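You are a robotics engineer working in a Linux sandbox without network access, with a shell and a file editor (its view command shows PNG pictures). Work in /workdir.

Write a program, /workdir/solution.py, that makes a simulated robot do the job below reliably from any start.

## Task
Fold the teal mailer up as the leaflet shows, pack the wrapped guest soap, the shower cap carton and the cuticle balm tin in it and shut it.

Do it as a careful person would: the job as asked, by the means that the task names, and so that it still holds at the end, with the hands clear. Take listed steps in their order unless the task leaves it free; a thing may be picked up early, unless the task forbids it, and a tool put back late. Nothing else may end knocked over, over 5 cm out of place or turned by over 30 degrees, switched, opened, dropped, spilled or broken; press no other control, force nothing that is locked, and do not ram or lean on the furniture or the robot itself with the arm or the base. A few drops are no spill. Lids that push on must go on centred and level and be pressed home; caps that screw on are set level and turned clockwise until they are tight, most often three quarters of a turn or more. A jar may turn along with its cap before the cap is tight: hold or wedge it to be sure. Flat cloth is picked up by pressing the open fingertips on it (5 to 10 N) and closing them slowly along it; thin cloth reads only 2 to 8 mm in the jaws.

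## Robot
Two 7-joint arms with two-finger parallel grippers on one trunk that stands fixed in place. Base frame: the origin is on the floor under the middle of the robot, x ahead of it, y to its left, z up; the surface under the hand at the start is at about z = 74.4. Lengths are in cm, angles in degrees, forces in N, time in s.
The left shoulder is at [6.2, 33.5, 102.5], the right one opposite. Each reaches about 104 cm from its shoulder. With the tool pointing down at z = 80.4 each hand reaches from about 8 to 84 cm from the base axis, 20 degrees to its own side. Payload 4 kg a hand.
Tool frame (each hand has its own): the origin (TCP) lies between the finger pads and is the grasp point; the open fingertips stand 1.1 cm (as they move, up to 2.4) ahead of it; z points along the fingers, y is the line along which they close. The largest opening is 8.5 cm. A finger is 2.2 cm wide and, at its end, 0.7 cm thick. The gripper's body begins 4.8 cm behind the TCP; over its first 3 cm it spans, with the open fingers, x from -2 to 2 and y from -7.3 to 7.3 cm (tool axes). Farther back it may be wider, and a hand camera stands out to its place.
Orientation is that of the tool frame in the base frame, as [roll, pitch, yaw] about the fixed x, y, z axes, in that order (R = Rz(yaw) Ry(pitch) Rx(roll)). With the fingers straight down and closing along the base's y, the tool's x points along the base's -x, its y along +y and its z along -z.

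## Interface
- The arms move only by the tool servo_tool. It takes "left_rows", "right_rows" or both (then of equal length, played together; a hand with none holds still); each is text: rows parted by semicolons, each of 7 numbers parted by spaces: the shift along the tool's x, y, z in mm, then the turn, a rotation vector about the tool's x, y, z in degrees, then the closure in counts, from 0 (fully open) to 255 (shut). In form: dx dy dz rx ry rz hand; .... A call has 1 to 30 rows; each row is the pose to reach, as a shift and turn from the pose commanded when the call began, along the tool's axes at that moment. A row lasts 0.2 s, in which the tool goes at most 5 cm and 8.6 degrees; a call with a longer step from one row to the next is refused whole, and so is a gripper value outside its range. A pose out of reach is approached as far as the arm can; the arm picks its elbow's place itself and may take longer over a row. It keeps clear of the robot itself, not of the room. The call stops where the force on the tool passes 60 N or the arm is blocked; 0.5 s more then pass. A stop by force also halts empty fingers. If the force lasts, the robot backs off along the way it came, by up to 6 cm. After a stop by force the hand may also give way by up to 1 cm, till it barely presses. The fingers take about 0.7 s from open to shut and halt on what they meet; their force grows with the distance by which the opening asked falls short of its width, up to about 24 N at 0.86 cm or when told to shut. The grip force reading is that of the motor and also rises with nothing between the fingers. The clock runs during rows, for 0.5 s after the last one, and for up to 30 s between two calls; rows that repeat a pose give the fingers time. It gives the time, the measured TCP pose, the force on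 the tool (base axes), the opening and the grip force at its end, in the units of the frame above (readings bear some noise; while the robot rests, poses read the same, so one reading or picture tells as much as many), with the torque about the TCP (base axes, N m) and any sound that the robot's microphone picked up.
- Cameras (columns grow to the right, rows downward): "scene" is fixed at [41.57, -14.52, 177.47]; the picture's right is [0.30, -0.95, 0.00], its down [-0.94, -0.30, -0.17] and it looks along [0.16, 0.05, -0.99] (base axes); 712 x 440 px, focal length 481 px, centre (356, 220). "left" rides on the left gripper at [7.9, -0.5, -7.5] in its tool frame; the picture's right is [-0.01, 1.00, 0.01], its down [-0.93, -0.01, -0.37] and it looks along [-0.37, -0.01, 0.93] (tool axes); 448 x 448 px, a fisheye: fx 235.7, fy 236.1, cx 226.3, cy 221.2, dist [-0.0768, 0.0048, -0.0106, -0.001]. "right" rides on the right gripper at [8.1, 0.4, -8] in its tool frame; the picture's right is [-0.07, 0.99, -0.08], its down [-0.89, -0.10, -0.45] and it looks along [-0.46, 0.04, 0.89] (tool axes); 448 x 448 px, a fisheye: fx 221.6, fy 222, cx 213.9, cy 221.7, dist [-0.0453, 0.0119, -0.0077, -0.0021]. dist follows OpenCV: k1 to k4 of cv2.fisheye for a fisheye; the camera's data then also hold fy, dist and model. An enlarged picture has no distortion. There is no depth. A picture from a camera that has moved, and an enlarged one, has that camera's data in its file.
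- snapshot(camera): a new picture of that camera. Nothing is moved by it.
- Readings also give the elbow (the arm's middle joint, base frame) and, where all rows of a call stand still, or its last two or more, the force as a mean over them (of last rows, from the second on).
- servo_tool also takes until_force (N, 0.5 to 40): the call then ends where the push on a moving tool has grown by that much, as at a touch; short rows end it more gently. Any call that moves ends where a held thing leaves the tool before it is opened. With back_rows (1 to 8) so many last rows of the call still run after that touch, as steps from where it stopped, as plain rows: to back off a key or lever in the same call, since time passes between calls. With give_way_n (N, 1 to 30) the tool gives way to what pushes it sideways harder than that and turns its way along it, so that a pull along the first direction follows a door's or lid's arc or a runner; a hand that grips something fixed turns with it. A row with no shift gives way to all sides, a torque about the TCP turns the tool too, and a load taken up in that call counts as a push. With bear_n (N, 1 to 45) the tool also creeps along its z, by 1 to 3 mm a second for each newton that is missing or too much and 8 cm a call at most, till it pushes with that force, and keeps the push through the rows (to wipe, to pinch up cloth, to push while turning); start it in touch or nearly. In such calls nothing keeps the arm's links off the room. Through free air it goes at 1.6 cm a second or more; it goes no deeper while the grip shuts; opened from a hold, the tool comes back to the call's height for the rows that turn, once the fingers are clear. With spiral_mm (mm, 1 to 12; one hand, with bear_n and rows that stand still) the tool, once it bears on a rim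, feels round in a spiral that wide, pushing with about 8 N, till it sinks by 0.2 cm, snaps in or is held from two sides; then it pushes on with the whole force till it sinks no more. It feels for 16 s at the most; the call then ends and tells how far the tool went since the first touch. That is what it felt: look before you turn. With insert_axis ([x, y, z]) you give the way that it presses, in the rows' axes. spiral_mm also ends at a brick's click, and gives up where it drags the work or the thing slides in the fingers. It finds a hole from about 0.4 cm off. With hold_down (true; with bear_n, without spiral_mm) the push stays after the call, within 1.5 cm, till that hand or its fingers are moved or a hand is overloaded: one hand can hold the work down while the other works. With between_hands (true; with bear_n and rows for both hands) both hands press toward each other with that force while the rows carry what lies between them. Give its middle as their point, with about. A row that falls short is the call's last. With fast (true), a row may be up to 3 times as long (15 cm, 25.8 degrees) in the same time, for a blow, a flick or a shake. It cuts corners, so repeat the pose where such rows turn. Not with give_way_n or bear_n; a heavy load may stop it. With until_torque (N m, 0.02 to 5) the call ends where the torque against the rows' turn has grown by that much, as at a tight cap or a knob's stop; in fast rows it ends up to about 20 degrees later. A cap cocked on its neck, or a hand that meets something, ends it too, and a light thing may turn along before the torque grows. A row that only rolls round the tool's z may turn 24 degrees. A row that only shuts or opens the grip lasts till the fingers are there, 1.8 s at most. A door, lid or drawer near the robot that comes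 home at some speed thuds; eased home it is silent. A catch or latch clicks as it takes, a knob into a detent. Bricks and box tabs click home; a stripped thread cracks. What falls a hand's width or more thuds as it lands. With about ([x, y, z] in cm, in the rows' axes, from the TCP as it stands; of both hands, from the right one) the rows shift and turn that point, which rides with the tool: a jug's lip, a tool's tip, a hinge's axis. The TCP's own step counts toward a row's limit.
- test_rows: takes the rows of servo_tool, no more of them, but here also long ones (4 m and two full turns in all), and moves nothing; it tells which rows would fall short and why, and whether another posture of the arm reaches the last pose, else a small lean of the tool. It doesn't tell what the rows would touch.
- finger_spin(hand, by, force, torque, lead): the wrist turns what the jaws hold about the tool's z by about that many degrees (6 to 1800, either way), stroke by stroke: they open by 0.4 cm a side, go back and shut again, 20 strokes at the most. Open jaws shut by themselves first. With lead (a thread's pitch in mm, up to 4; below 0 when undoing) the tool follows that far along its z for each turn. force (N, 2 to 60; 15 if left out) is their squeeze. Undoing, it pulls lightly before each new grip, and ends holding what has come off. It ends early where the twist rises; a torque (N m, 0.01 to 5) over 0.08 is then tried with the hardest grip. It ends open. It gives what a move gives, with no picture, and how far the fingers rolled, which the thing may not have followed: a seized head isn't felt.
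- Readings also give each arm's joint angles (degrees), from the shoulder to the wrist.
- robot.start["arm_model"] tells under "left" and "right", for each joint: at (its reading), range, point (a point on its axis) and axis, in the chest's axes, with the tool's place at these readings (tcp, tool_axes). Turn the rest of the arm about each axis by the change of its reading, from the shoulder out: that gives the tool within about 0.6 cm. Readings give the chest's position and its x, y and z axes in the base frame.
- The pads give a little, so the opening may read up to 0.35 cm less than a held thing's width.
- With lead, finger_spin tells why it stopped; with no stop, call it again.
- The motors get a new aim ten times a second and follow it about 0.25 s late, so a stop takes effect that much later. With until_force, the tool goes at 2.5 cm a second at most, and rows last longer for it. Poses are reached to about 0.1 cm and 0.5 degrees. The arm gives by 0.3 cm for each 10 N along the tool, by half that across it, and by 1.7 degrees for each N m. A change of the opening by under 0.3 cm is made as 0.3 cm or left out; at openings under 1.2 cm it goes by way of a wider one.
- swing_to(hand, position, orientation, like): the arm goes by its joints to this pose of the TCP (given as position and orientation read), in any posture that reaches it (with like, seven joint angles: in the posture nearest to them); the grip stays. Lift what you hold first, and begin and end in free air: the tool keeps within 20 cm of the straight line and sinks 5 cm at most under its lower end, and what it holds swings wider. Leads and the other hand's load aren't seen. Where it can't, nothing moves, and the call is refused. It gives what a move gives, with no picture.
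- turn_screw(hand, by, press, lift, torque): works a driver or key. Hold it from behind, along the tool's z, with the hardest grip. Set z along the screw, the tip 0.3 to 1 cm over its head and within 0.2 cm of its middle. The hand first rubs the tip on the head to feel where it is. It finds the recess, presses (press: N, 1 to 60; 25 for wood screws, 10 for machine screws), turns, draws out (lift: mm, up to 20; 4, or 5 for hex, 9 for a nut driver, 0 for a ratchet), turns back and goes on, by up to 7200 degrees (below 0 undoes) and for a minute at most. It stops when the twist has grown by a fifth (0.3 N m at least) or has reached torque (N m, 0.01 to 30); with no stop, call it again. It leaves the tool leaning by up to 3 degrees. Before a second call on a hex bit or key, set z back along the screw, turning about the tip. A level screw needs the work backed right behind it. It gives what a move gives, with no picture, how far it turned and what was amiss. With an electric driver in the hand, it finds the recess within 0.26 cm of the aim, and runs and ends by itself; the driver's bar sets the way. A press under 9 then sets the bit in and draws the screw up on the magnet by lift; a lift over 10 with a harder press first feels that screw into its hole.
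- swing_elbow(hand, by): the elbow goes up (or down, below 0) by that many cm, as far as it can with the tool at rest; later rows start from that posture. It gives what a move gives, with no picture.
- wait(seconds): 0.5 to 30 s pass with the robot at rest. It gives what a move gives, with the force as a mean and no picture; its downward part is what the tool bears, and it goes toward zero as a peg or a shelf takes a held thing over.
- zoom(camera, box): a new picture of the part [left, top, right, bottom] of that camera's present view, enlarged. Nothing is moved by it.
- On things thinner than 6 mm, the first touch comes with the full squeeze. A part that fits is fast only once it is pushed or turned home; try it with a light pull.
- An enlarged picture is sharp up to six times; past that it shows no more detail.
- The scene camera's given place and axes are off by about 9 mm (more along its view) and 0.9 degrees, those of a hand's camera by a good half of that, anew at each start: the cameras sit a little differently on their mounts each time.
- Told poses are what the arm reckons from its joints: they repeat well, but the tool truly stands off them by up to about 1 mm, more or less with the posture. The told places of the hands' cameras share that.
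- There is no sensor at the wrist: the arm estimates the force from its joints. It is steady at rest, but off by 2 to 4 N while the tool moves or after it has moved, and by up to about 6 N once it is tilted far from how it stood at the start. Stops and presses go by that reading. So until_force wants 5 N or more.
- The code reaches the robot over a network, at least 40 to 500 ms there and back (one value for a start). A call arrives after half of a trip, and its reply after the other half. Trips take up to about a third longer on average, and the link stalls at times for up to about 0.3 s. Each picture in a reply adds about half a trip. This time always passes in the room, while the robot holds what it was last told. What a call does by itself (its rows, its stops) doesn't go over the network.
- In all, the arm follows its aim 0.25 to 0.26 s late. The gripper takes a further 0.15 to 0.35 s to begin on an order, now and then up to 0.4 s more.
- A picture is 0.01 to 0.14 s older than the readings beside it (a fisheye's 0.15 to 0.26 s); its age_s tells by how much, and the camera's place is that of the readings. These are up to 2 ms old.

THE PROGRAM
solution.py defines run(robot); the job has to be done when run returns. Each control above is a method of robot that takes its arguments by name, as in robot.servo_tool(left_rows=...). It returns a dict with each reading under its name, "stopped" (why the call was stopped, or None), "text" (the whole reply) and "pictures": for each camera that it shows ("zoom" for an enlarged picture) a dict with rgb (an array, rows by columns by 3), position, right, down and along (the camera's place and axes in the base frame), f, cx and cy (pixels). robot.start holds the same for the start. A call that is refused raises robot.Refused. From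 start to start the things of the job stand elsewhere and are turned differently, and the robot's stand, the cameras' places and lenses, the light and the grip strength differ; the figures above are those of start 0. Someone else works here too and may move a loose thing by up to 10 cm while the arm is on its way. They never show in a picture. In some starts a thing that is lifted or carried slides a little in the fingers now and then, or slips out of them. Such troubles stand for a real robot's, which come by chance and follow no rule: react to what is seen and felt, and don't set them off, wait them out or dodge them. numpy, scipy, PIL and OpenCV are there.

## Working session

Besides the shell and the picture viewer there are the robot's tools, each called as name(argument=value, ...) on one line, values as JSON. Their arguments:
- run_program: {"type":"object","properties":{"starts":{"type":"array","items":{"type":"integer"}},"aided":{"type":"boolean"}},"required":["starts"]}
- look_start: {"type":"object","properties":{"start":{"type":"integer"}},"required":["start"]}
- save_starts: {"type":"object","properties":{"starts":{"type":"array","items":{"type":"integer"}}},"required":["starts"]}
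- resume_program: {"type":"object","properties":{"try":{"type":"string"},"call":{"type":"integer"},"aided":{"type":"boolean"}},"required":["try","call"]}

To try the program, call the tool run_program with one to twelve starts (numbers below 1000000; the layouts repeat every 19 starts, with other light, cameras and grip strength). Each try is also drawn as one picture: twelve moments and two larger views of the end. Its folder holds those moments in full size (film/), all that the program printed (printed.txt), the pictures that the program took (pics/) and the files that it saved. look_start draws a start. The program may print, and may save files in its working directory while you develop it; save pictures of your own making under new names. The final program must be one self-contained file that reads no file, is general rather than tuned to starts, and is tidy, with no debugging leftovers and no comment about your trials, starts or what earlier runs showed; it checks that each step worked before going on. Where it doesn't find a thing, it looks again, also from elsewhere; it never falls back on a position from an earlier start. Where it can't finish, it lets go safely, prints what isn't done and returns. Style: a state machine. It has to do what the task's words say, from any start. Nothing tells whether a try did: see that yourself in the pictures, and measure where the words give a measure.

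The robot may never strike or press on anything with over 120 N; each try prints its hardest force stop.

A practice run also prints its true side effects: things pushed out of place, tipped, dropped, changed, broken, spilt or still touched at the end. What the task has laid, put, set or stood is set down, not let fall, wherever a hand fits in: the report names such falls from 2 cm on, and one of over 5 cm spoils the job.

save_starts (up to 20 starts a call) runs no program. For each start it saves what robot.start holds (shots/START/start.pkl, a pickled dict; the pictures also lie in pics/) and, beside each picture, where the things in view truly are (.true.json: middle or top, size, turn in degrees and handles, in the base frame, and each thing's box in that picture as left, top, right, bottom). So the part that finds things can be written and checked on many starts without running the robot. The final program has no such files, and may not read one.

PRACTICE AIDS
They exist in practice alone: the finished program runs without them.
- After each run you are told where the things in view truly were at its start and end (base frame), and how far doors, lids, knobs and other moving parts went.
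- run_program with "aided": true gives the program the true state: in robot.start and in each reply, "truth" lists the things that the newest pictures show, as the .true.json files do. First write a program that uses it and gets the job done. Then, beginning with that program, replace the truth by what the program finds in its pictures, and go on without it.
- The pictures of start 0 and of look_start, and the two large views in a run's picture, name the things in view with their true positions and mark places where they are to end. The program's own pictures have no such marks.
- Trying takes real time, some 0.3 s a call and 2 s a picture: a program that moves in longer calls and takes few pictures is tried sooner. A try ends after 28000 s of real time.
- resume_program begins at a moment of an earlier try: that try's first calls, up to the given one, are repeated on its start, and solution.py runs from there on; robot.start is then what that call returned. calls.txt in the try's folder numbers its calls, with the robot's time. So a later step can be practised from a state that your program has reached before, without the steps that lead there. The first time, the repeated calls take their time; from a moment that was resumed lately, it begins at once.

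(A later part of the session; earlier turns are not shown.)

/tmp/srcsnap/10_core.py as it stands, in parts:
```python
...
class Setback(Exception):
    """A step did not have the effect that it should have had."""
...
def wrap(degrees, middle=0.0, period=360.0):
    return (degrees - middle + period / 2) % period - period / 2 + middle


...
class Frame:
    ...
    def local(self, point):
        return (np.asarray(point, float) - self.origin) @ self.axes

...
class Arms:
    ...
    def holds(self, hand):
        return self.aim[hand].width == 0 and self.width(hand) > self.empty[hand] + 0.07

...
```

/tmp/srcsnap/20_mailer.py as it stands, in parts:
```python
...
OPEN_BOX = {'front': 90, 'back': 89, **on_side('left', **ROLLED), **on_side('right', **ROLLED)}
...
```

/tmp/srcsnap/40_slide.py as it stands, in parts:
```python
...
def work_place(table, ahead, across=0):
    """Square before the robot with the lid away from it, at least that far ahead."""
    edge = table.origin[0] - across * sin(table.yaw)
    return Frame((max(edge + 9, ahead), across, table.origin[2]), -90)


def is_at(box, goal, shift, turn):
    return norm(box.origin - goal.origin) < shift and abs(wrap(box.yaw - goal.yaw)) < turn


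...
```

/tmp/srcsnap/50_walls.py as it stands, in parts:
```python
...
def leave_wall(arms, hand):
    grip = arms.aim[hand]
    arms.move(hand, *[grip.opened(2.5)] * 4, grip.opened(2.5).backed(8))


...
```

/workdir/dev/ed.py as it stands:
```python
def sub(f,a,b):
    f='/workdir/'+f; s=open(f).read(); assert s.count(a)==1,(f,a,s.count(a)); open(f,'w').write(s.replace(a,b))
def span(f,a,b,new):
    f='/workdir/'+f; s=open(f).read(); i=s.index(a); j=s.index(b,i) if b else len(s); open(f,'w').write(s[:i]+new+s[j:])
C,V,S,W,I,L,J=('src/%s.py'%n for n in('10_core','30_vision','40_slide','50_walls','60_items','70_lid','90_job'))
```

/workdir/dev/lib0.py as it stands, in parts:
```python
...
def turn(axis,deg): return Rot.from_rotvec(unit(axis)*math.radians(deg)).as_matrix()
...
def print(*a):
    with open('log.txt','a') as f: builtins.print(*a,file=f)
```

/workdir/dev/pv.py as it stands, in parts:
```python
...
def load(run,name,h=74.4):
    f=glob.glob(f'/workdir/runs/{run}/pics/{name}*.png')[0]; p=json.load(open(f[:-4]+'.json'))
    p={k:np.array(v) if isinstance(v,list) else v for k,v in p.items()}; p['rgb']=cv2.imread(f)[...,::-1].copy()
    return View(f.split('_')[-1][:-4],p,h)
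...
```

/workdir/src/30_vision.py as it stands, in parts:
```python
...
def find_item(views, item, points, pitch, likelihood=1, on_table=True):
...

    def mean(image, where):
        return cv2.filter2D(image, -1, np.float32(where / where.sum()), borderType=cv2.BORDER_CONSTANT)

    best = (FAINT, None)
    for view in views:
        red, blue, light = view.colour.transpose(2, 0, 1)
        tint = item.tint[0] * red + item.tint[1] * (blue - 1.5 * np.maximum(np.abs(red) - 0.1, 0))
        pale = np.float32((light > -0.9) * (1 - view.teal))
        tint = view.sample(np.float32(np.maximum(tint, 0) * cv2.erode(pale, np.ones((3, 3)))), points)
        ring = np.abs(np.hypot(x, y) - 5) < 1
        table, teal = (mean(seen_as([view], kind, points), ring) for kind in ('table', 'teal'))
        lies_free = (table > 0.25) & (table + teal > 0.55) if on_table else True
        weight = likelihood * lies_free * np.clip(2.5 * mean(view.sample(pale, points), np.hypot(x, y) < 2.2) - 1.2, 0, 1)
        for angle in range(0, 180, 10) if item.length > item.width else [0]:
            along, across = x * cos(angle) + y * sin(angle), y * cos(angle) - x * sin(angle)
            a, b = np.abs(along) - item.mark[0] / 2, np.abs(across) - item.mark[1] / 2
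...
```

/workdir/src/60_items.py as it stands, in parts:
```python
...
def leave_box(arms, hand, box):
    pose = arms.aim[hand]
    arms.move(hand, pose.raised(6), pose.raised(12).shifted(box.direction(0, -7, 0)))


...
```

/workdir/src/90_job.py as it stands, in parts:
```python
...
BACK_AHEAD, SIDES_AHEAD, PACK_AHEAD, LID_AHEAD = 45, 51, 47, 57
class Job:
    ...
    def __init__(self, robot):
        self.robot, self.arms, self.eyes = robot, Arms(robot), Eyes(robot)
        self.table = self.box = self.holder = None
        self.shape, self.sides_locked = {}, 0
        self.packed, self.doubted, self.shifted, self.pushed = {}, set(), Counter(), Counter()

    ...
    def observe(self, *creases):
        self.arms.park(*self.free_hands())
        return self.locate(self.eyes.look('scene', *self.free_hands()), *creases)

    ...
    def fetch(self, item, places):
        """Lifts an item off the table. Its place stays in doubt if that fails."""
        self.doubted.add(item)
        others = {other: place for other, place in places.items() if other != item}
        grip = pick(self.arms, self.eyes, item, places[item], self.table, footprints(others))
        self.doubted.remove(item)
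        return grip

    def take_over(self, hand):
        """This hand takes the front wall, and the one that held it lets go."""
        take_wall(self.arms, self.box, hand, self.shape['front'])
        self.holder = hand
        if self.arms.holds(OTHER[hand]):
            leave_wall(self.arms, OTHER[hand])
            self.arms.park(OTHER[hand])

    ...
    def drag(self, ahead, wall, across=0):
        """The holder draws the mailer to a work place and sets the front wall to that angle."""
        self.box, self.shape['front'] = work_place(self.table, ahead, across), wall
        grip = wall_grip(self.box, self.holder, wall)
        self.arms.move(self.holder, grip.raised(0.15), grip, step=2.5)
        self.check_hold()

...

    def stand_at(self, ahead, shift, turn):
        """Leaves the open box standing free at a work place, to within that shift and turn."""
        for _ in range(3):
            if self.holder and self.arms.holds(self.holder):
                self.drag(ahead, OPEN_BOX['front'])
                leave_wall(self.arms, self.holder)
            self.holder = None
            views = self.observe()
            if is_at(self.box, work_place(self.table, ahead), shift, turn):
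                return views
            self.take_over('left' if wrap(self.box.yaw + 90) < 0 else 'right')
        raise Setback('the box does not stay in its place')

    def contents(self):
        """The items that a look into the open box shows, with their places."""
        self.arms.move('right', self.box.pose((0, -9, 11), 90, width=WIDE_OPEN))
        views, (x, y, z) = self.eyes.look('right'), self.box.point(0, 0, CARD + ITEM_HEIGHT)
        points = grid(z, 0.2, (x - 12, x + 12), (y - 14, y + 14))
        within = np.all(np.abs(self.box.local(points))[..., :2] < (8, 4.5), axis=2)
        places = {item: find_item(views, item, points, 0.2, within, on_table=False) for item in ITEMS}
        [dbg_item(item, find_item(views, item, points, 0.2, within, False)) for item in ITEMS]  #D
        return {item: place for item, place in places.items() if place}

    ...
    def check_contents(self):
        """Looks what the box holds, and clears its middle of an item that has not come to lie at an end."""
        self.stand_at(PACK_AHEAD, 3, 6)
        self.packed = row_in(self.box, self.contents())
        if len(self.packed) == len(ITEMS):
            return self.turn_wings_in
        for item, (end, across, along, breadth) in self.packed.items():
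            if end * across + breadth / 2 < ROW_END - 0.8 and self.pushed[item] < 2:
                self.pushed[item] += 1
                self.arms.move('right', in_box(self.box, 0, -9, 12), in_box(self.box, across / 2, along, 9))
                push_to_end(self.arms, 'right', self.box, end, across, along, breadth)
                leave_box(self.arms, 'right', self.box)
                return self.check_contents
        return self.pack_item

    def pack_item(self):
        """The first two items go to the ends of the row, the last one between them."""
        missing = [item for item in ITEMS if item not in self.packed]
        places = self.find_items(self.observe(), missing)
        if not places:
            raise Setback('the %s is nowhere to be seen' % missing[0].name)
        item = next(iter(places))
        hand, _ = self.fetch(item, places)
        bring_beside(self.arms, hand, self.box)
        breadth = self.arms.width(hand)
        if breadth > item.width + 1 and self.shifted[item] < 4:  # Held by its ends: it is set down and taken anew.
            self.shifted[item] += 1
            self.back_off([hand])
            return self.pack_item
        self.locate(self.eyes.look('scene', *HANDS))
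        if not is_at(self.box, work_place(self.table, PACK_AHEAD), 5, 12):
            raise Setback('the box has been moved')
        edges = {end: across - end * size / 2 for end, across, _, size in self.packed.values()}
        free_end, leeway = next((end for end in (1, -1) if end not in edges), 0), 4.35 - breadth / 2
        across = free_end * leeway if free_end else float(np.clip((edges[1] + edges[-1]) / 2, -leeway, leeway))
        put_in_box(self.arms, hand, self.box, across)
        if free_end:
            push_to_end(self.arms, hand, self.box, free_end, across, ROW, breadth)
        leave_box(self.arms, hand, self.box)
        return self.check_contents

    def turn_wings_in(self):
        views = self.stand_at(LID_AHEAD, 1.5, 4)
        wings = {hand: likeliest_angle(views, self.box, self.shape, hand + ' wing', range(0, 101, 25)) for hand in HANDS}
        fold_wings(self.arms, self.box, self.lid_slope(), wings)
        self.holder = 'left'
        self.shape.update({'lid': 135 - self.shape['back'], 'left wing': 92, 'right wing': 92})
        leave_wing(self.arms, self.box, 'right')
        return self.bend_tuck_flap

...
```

View /workdir/dev/v.png

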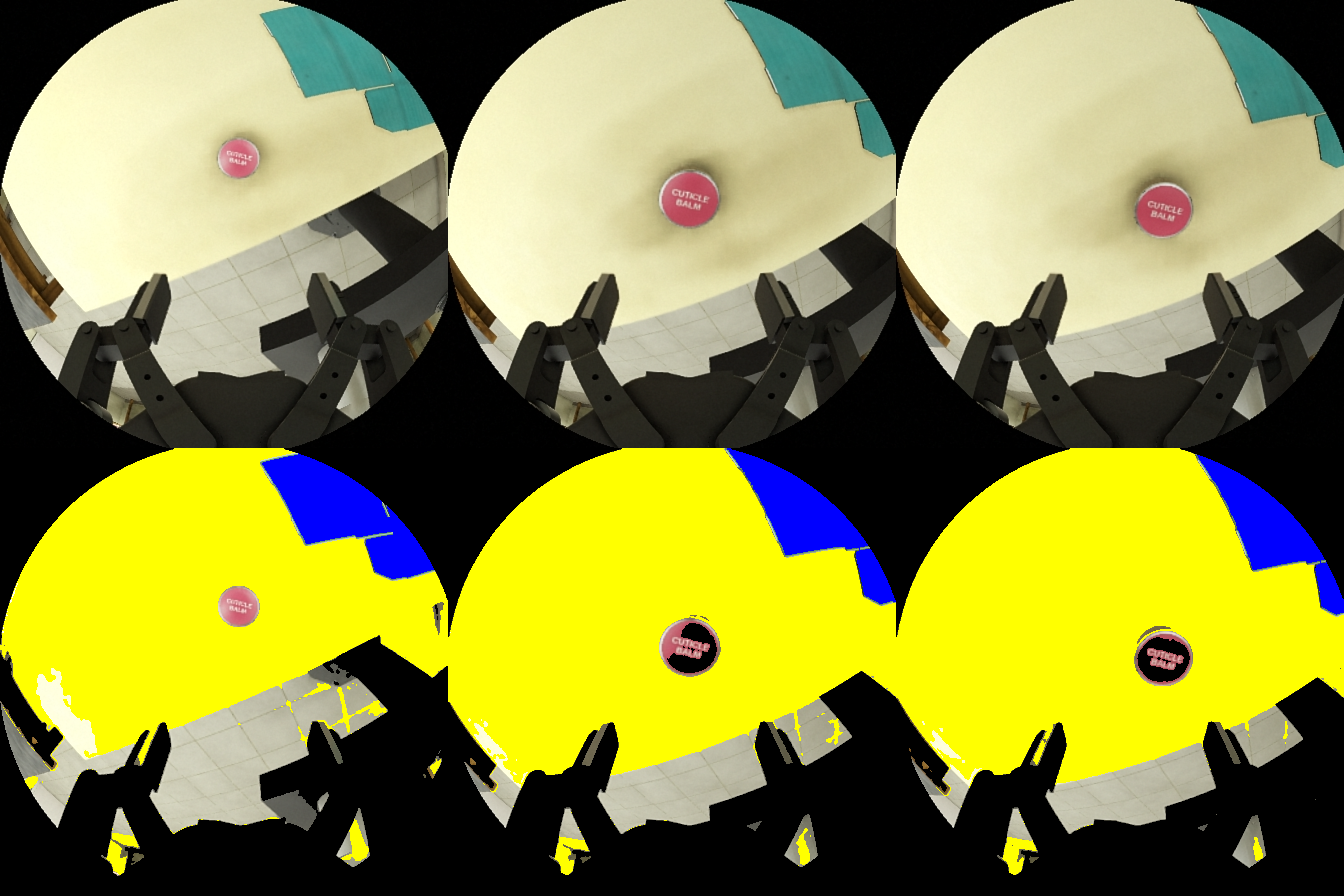

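```bash
cd /workdir/dev && cat > /tmp/e.py <<'EOF'
from ed import *
sub(V, "pale = np.float32((light > -0.9) * (1 - view.teal))", "pale = np.float32((light + np.maximum(red, 0) > -1) * (1 - view.teal))")
span(J, "    def stand_at(self", "    def contents(self)", '''    def stand_at(self, ahead, across, shift, turn):
        """Leaves the open box standing free at a work place, to within that shift and turn."""
        for _ in range(3):
            if self.holder and self.arms.holds(self.holder):
                self.drag(ahead, OPEN_BOX['front'], across)
                leave_wall(self.arms, self.holder)
            self.holder = None
            views = self.observe()
            if is_at(self.box, work_place(self.table, ahead, across), shift, turn):
                return views
            self.take_over('left' if wrap(self.box.yaw + 90) < self.box.origin[1] + across else 'right')
        raise Setback('the box does not stay in its place')

''')
sub(J, "self.stand_at(PACK_AHEAD, 3, 6)", "self.stand_at(PACK_AHEAD, self.pack_across, 3, 6)")
sub(J, "self.stand_at(LID_AHEAD, 1.5, 4)", "self.stand_at(LID_AHEAD, 0, 1.5, 4)")
sub(J, "self.shape, self.sides_locked = {}, 0", "self.shape, self.sides_locked, self.pack_across = {}, 0, 0")
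sub(J, """        hand, _ = self.fetch(item, places)
""", """        u, v, _ = self.box.local(places[item].origin)
        away = float(np.clip(self.box.origin[1] + math.copysign(27, u) - u, -15, 15))
        if abs(u) < 24 and abs(v) < 17 and abs(away - self.pack_across) > 3:  # The box leaves the hand no room.
            self.pack_across = away
            return self.check_contents
        hand, _ = self.fetch(item, places)
""")
sub(J, "work_place(self.table, PACK_AHEAD), 5, 12)", "work_place(self.table, PACK_AHEAD, self.pack_across), 5, 12)")
sub(J, """        leave_box(self.arms, hand, self.box)
        return""", """        leave_box(self.arms, hand, self.box)
        self.pack_across = 0
        return""")
EOF
python3 - < /tmp/e.py; cd ..; sed -i 's/best = (0.1, None)/best = (FAINT, None)/; s/053;/053 054;/' dev/SC; dev/SC | tail -n 14; python3 - <<'EOF'
import json,glob
from collections import Counter
c=Counter()
for f in glob.glob('/workdir/shots/*/pics/*scene*.true.json'):
    j=json.load(open(f)); j=j if isinstance(j,list) else j.get('things',j)
    for t in j:
        if 'mailer' not in t['name']: c[t['name'],str(t.get('tilt')),str(t.get('size'))]+=1
print(sorted(c.items()))
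EOF
cat dev/M; sed -n '/__main__/,$p' dev/mock.py | cut -c1-220; grep -n "def \|^class" dev/mock.py | cut -c1-170
```

```text
049_start15 | 13  1 22 F0.08 | 22 24 13 F0.05 | 48 24 28 F0.01
049_start16 | 16  1 25 F0.05 | 15 16 12 F0.08 | 47  1  1 F0.13[ 24. -48.]
053_start20 | 24  1 21 F0.07 | 19 18 13 F0.07 | 45  1 40 F0.04
053_start27 | 22  1  1 F0.05 |  1  1 22 F0.11[ 78. -18.] | 30 39 29 F0.11[81. 45.]
053_start31 | 26  1 28 F0.13[ 91. -54.] | 17 21 16 F0.06 | 47 23 49 F0.04
053_start32 | 22 17 23 F0.15[ 33. -13.] | 20 16 19 F0.07 | 38 50 19 F0.02
053_start33 | 20 13 26 F0.08[44. 25.] | 25 15 26 F0.12[80.  2.] | 41  2  4 F0.12[ 24. -34.]
053_start35 |  1  1 21 F0.04 | 20 18 12 F0.10[81. -7.] | 43  1  3 F0.09[ 27. -47.]
054_start18 | 21 20 15 F0.05 |  2 18 28 F0.03 | 43  1 35 F0.02
054_start21 | 20  1 28 F0.05 |  9 24 17 F0.09[90. 27.] | 40  1 44 F0.02
054_start22 | 25  1 31 F0.08[ 42. -35.] | 19 20 14 F0.09[83.  9.] | 37  1 45 F0.03
054_start27 | 22  1  1 F0.05 |  1  1 21 F0.11[ 78. -18.] | 30 39 29 F0.14[81. 45.]
054_start35 |  1  1 22 F0.04 | 21 18 13 F0.12[82. -7.] | 41  1  2 F0.08
054_start36 | 12 13 17 F0.13[47. 34.] | 15  9 16 F0.06 | 25 11  3 F0.13[87. 69.]
[(('cuticle balm tin', '0', '[3.7, 3.7, 1.6]'), 4), (('cuticle balm tin', '0', '[3.7, 3.7, 1.8]'), 4), (('cuticle balm tin', '0', '[3.8, 3.8, 1.6]'), 2), (('cuticle balm tin', '0', '[3.8, 3.8, 1.7]'), 2), (('cuticle balm tin', '0', '[3.9, 3.9, 1.6]'), 4), (('cuticle balm tin', '0', '[4.0, 4.0, 1.8]'), 8), (('cuticle balm tin', '0', '[4.1, 4.1, 1.6]'), 4), (('cuticle balm tin', '0', '[4.1, 4.1, 1.7]'), 2), (('cuticle balm tin', '0', '[4.1, 4.1, 1.8]'), 4), (('cuticle balm tin', '0', '[4.2, 4.2, 1.6]'), 4), (('shower cap carton', '0', '[6.0, 3.6, 1.7]'), 38), (('wrapped guest soap', '0', '[6.1, 3.9, 1.7]'), 2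), (('wrapped guest soap', '0', '[6.2, 3.9, 1.7]'), 2), (('wrapped guest soap', '0', '[6.3, 4.0, 1.7]'), 4), (('wrapped guest soap', '0', '[6.3, 4.0, 1.8]'), 4), (('wrapped guest soap', '0', '[6.6, 4.2, 1.6]'), 2), (('wrapped guest soap', '0', '[6.6, 4.2, 1.7]'), 4), (('wrapped guest soap', '0', '[6.7, 4.3, 1.7]'), 2), (('wrapped guest soap', '0', '[6.8, 4.3, 1.8]'), 2), (('wrapped guest soap', '0', '[6.9, 4.4, 1.6]'), 2), (('wrapped guest soap', '0', '[6.9, 4.4, 1.7]'), 2), (('wrapped guest soap', '0', '[7.0, 4.5, 1.6]'), 2), (('wrapped guest soap', '0', '[7.0, 4.5, 1.8]'), 2), (('wrapped guest soap', '0', '[7.1, 4.5, 1.6]'), 2), (('wrapped guest soap', '0', '[7.1, 4.5, 1.7]'), 4), (('wrapped guest soap', '4', '[6.2, 4.0, 1.7]'), 2)]
#!/usr/bin/env python3
"""M exp.py [kwargs for Mock] : builds the experiment and runs it on the offline replica"""
import sys,glob,os,traceback; os.environ['OMP_NUM_THREADS']=os.environ['OPENBLAS_NUM_THREADS']='1'; sys.path.insert(0,'/workdir/dev')
import mock,numpy as np,cv2
src=''.join(open(f).read() for f in sorted(glob.glob(os.environ.get('SRC','/workdir/src')+'/*.py'))+['/workdir/dev/debug.py','/workdir/dev/'+sys.argv[1]])
fn='/tmp/built%d.py'%os.getpid(); open(fn,'w').write(src); G={}; exec(compile(src,fn,'exec'),G)
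r=eval('mock.Mock(%s)'%(sys.argv[2] if len(sys.argv)>2 else '')); G['MOCK']=r
def log(*a):
    t=' '.join(map(str,a)); c='' if t.startswith('  !') else r.report()
    r.track.append((None,t.split('#')[0],0,0))
    if r.quiet==2:
        if 'WARN' in c or 'SETBACK' in t or t.startswith(('shut','aside')): print(t.split('|')[0]+(t[t.index('|M'):] if t.startswith('shut') else ''),c[c.index('WARN'):] if 'WARN' in c else '')
    else: print((t.split('#')[0]+t[t.index('|M'):] if r.quiet and '|M' in t else t)+('  >> '+c if c else ''))
G['log']=log; G['PICS']='N' in os.environ
try: G['run'](r)
except Exception: print(traceback.format_exc(limit=-2)); r.quiet=0; G['dbg'](G['JOB'],'CRASH',pic=True)
if r.frames:
    f=r.frames[-int(os.environ.get('N',4)):]; f+=[f[0]*0]*(len(f)%2); cv2.imwrite('/workdir/dev/v.png',np.vstack([np.hstack(f[i:i+2]) for i in range(0,len(f),2)]))
import pickle; pickle.dump(r.track,open('/tmp/track.pkl','wb'))
5:def ahead(w): return math.sqrt(5.75**2-(w/2-.57)**2)-3.3
6:def rect(a,b,c,d): return [(a,c),(b,c),(b,d),(a,d)]
21:class Refused(Exception): pass
22:class Arm:
23:    def __init__(s,m,c):
25:    def fk(s,q):
30:    def ik(s,p,R,n=8,like=None):
43:class Mock:
45:    def __init__(s,layout=17,k=1.,hard=.3,frac=.55,mu=1.,muc=.4,box=None,sets={},items=True,physics=True,quiet=False,seed=0):
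51:        def body(n):
84:    def place(s,h):
87:    def force(s,h): return (s.d.body(h[0]).xpos-s.d.mocap_pos[int(h=='right')])*1650
88:    def play(s,to,dur,until=None):
121:    def reach(s,h,p,R):
123:        def W(k,v): s.warn[h[0]+':'+k]=max(s.warn.get(h[0]+':'+k,-999),round(float(v),1))
138:    def reply(s,stopped=None):
142:        def T(n,b,**k):
146:    def servo_tool(s,left_rows=None,right_rows=None,until_force=None):
155:    def swing_to(s,hand,position,orientation,like):
157:    def swung(s,h,q0,q1):
160:    def wait(s,seconds): s.play({},min(seconds,1)); return s.reply()
161:    def zoom(s,**k): s.frames.append(s.views()); return s.reply()
162:    def snapshot(s,camera):
170:        def proj(P):
175:        def face(V,col):
182:        def prism(P,z0,z1,R,o,col):
199:    def report(s):
202:    def views(s):
```

```bash
cd /workdir/dev && cat > /tmp/e.py <<'EOF'
from ed import *
sub(V, "(light + np.maximum(red, 0) > -1)", "(light + np.maximum(red, 0) / 2 > -0.9)")
EOF
python3 - < /tmp/e.py; cd ..; dev/SC | tail -n 14 | cut -d'|' -f1,4 | tr '\n' ';'; sed -n '45,50p;62,66p;74,120p;146,154p' dev/mock.py | cut -c1-260
```

```text
049_start15 | 48 24 27 F0.01;049_start16 | 47  1  1 F0.10[84. 51.];053_start20 | 45  1 40 F0.04;053_start27 | 30 39 29 F0.03;053_start31 | 47 23 49 F0.04;053_start32 | 38 50 19 F0.02;053_start33 | 41  2  4 F0.04;053_start35 | 43  1  3 F0.02;054_start18 | 43  1 35 F0.02;054_start21 | 40  1 44 F0.02;054_start22 | 37  1 45 F0.03;054_start27 | 30 39 29 F0.04;054_start35 | 41  1  2 F0.03;054_start36 | 25 11  3 F0.09[85. 68.];    def __init__(s,layout=17,k=1.,hard=.3,frac=.55,mu=1.,muc=.4,box=None,sets={},items=True,physics=True,quiet=False,seed=0):
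        s.seed=seed+layout*10; s.shots=[]
        st=pickle.load(open(f'/workdir/shots/{layout}/start.pkl','rb')); s.st=st; s.frac=frac; s.hard=hard; s.quiet=quiet
        th={t['name']:t for c in('left','right','scene') for t in json.load(open(f'/workdir/shots/{layout}/pics/000_{c}.true.json'))['things']}
        M=th['teal mailer']; s.T=T=M['foot_top_z'][0]; s.edge=ex,ea=EDGES[layout]; bx,by,byaw=box or (*M['centre'][:2],M['yaw'])
        f=lambda *a:' '.join('%.5f'%(v/100) for v in a)
            t=s.items[n]=th[n]; X+=f'<body name="{n}" pos="{f(*t["centre"])}" euler="0 0 {t["yaw"]}"><freejoint/><geom name="{n}" type="{"cylinder" if "tin" in n else "box"}" size="{f(*np.array(t["size"])[1 if "tin" in n else 0:]/2)}" mass=".03" friction=".4" 
        E=A=''
        for h in 'lr':
            X+=f'<body name="m{h}" mocap="true" pos="0 0 2"/><body name="{h}" pos="0 0 2" gravcomp="1"><freejoint name="{h}"/><inertial pos="0 0 0" mass="1" diaginertia=".02 .02 .02"/>'
            ct='contype="2" conaffinity="5"' if h=='l' else 'contype="4" conaffinity="3"'
        s.m=m=mujoco.MjModel.from_xml_string(X+f'</worldbody><equality>{E}</equality><actuator>{A}</actuator></mujoco>'); s.d=d=mujoco.MjData(m)
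        s.names=[n for n in PAN if n!='base']; s.adr=np.array([m.joint(n).qposadr[0] for n in s.names]); s.latched=set(); s.jid=np.array([m.joint(n).id for n in s.names]); s.M0=k*.0023*np.array([PAN[n][4] for n in s.names]); s.peak=np.full(len(s.names),.21)
        for n,v in sets.items():
            for a,nn in zip(s.adr,s.names):
                if n in nn and (n!='lid' or nn==n): m.qpos_spring[a]=d.qpos[a]=math.radians(v); s.peak[s.names.index(nn)]=.21+math.radians(v)/frac
        s.arm={h:Arm(st['arm_model'][h],np.array(st['chest position'])) for h in('left','right')}
        s.cmd={h:[np.array(st[h+'_position']),Rot.from_euler('xyz',st[h+'_orientation'],degrees=True),8.5] for h in s.arm}; s.w={h:8.5 for h in s.arm}
        s.seen={}; s.warn={}; s.sound=''; s.frames=[]; s.track=[]
        for h in s.arm: s.place(h)
        s.play({},.3); s.seen={}; s.start=s.reply(); s.start.update(pictures=st['pictures'],arm_model=st['arm_model']); s.start['chest position']=st['chest position']
    def place(s,h):
        p,R,w=s.cmd[h]; s.d.joint(h[0]).qpos[:]=np.r_[p/100,np.roll(R.as_quat(),1)]
        for i in (0,1): s.d.joint(f'{h[0]}y{i}').qpos[0]=s.w[h]/200; s.d.joint(f'{h[0]}z{i}').qpos[0]=ahead(s.w[h])/100
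    def force(s,h): return (s.d.body(h[0]).xpos-s.d.mocap_pos[int(h=='right')])*1650
    def play(s,to,dur,until=None):
        m,d=s.m,s.d; n=max(1,round(dur/.01)); fr={h:list(v) for h,v in s.cmd.items()}; f6=np.zeros(6)
        Q={h:np.roll((fr[h][1]*Rot.from_rotvec(np.outer(np.arange(1,n+1)/n,(fr[h][1].inv()*to.get(h,fr[h])[1]).as_rotvec()))).as_quat(),1,1) for h in fr}
        for k in range(n):
            for i,h in enumerate(s.arm):
                b=to.get(h,fr[h]); d.mocap_pos[i]=(fr[h][0]+(b[0]-fr[h][0])*(k+1)/n)/100; d.mocap_quat[i]=Q[h][k]
                s.w[h]+=min(.12,max(-.12,b[2]-s.w[h])); w=min(8.5,max(0,d.joint(h[0]+'y0').qpos[0]*200)); a=ahead(w)
                d.ctrl[4*i:4*i+4]=[(s.w[h] if s.w[h]>.01 or w<.08 else -.8)/200,a/100]*2
                for g,p,q in (('link',(w/2+2.6,a-5),(5.5+1.1*w/8.5,-6.3-2.6*w/8.5)),('inlink',(w/2+.95,a-4.3),(1.3,-7.5))):
                    for ii,sg in enumerate((1,-1)):
                        G=m.geom(f'{h[0]}.{g}{ii}'); t=-sg*math.atan2(p[0]-q[0],p[1]-q[1])/2; G.pos[:]=0,sg*(p[0]+q[0])/200,(p[1]+q[1])/200; G.quat[:]=math.cos(t),math.sin(t),0,0
            mujoco.mj_step(m,d,10)
            q=d.qpos[s.adr]; s.peak=np.maximum(s.peak,abs(q)); gap=s.peak-s.frac*(s.peak-.21); free=m.jnt_stiffness[s.jid]<2.9
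            m.qpos_spring[s.adr[free]]=np.clip(m.qpos_spring[s.adr],q-gap,q+.55*gap)[free]; m.jnt_stiffness[s.jid[free]]=(s.M0*(1+s.hard*(s.peak-.21)/1.57)/gap)[free]
            for sd in('left','right'):
                J=[d.joint(f'{sd} {x}') for x in('outer wall','wall top','inner wall')]; q=np.degrees([x.qpos[0] for x in J])
                if sd not in s.latched and q[0]>85 and q.sum()>265:
                    s.latched.add(sd); s.sound+='\nheard: click, click'
                    for x in J: jj=m.joint(x.name); jj.stiffness[0]=3; m.dof_damping[jj.dofadr[0]]=.05; m.qpos_spring[jj.qposadr[0]]=math.radians(88.5 if 'top' in x.name else 91.5 if 'inner' in x.name else 90)
            s.F={'l':np.zeros(3),'r':np.zeros(3)}
            if k%4==3 or k==n-1:
                tot={}
                for ci,c in enumerate(d.contact):
                    a,b=m.geom(c.geom1).name,m.geom(c.geom2).name
                    if a[1]!='.' and b[1]!='.' and 'table' in (a,b): continue
                    mujoco.mj_contactForce(m,d,ci,f6); key=tuple(sorted((a,b),key=lambda x:(x[1]!='.',x))); tot[key]=tot.get(key,0)+f6[0]
                    for x,sg in((a,-1),(b,1)):
                        if x[1]=='.': s.F[x[0]]+=sg*f6[:3]@c.frame.reshape(3,3)
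                for key,v in tot.items(): s.seen[key]=max(s.seen.get(key,0),v)
                if until and any(np.linalg.norm(s.F[h[0]]-s.F0[h[0]])>until for h in to):
                    for i,h in enumerate(s.arm): s.cmd[h]=[d.body(h[0]).xpos*100,Rot.from_quat(np.roll(d.body(h[0]).xquat,-1)),s.cmd[h][2]]
                    return True
        s.cmd.update({h:list(v) for h,v in to.items()})
    def servo_tool(s,left_rows=None,right_rows=None,until_force=None):
        rows={h:np.array([x.split() for x in t.split(';')],float) for h,t in(('left',left_rows),('right',right_rows)) if t}; c={h:list(v) for h,v in s.cmd.items()}; s.F0=s.F
        for i in range(len(next(iter(rows.values())))):
            to={h:(c[h][0]+c[h][1].apply(r[i,:3]/10),c[h][1]*Rot.from_rotvec(r[i,3:6],degrees=True),8.5*(1-r[i,6]/255)) for h,r in rows.items()}
            L=max(np.linalg.norm(to[h][0]-s.cmd[h][0]) for h in to)
            if L>5 or max((to[h][1].inv()*s.cmd[h][1]).magnitude() for h in to)>.1501 or any(not 0<=r[i,6]<=255 for r in rows.values()): raise Refused('row')
            for h in to: s.reach(h,*to[h][:2])
            if s.play(to,max(.2,L/2.5) if until_force else .2,until_force): s.play({},.5); return s.reply('stopped in row %d: touch'%(i+1))
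        s.play({},.6); return s.reply()
```

```bash
cd /workdir; ls; ls src dev; wc -l src/*.py solution.py; ls runs | tail -15
```

```text
dev
pics
runs
shots
solution.py
src
start0
dev:
B
C
F
G
K
KK
KR
L
M
MA
MS
P
R
SC
SD
all.py
all0.png
all1.png
debug.py
e1.py
e2.py
e3.py
e4.py
e5.py
e6.py
e7.py
e8.py
e_side.py
ed.py
f1.py
f2.py
geo.py
lay.png
leaf.png
lib0.py
mock.py
nopic.py
ortho.png
ortho.py
outline.py
pv.py
r1.py
scores.py
tv.py
v.png

src:
10_core.py
20_mailer.py
30_vision.py
40_slide.py
50_walls.py
60_items.py
70_lid.py
90_job.py
   297 src/10_core.py
    62 src/20_mailer.py
   249 src/30_vision.py
    74 src/40_slide.py
   199 src/50_walls.py
   176 src/60_items.py
    92 src/70_lid.py
   426 src/90_job.py
  1642 solution.py
  3217 total
050_start13
051_start13
052_start16
053_start20
053_start27
053_start31
053_start32
053_start33
053_start35
054_start18
054_start21
054_start22
054_start27
054_start35
054_start36
```

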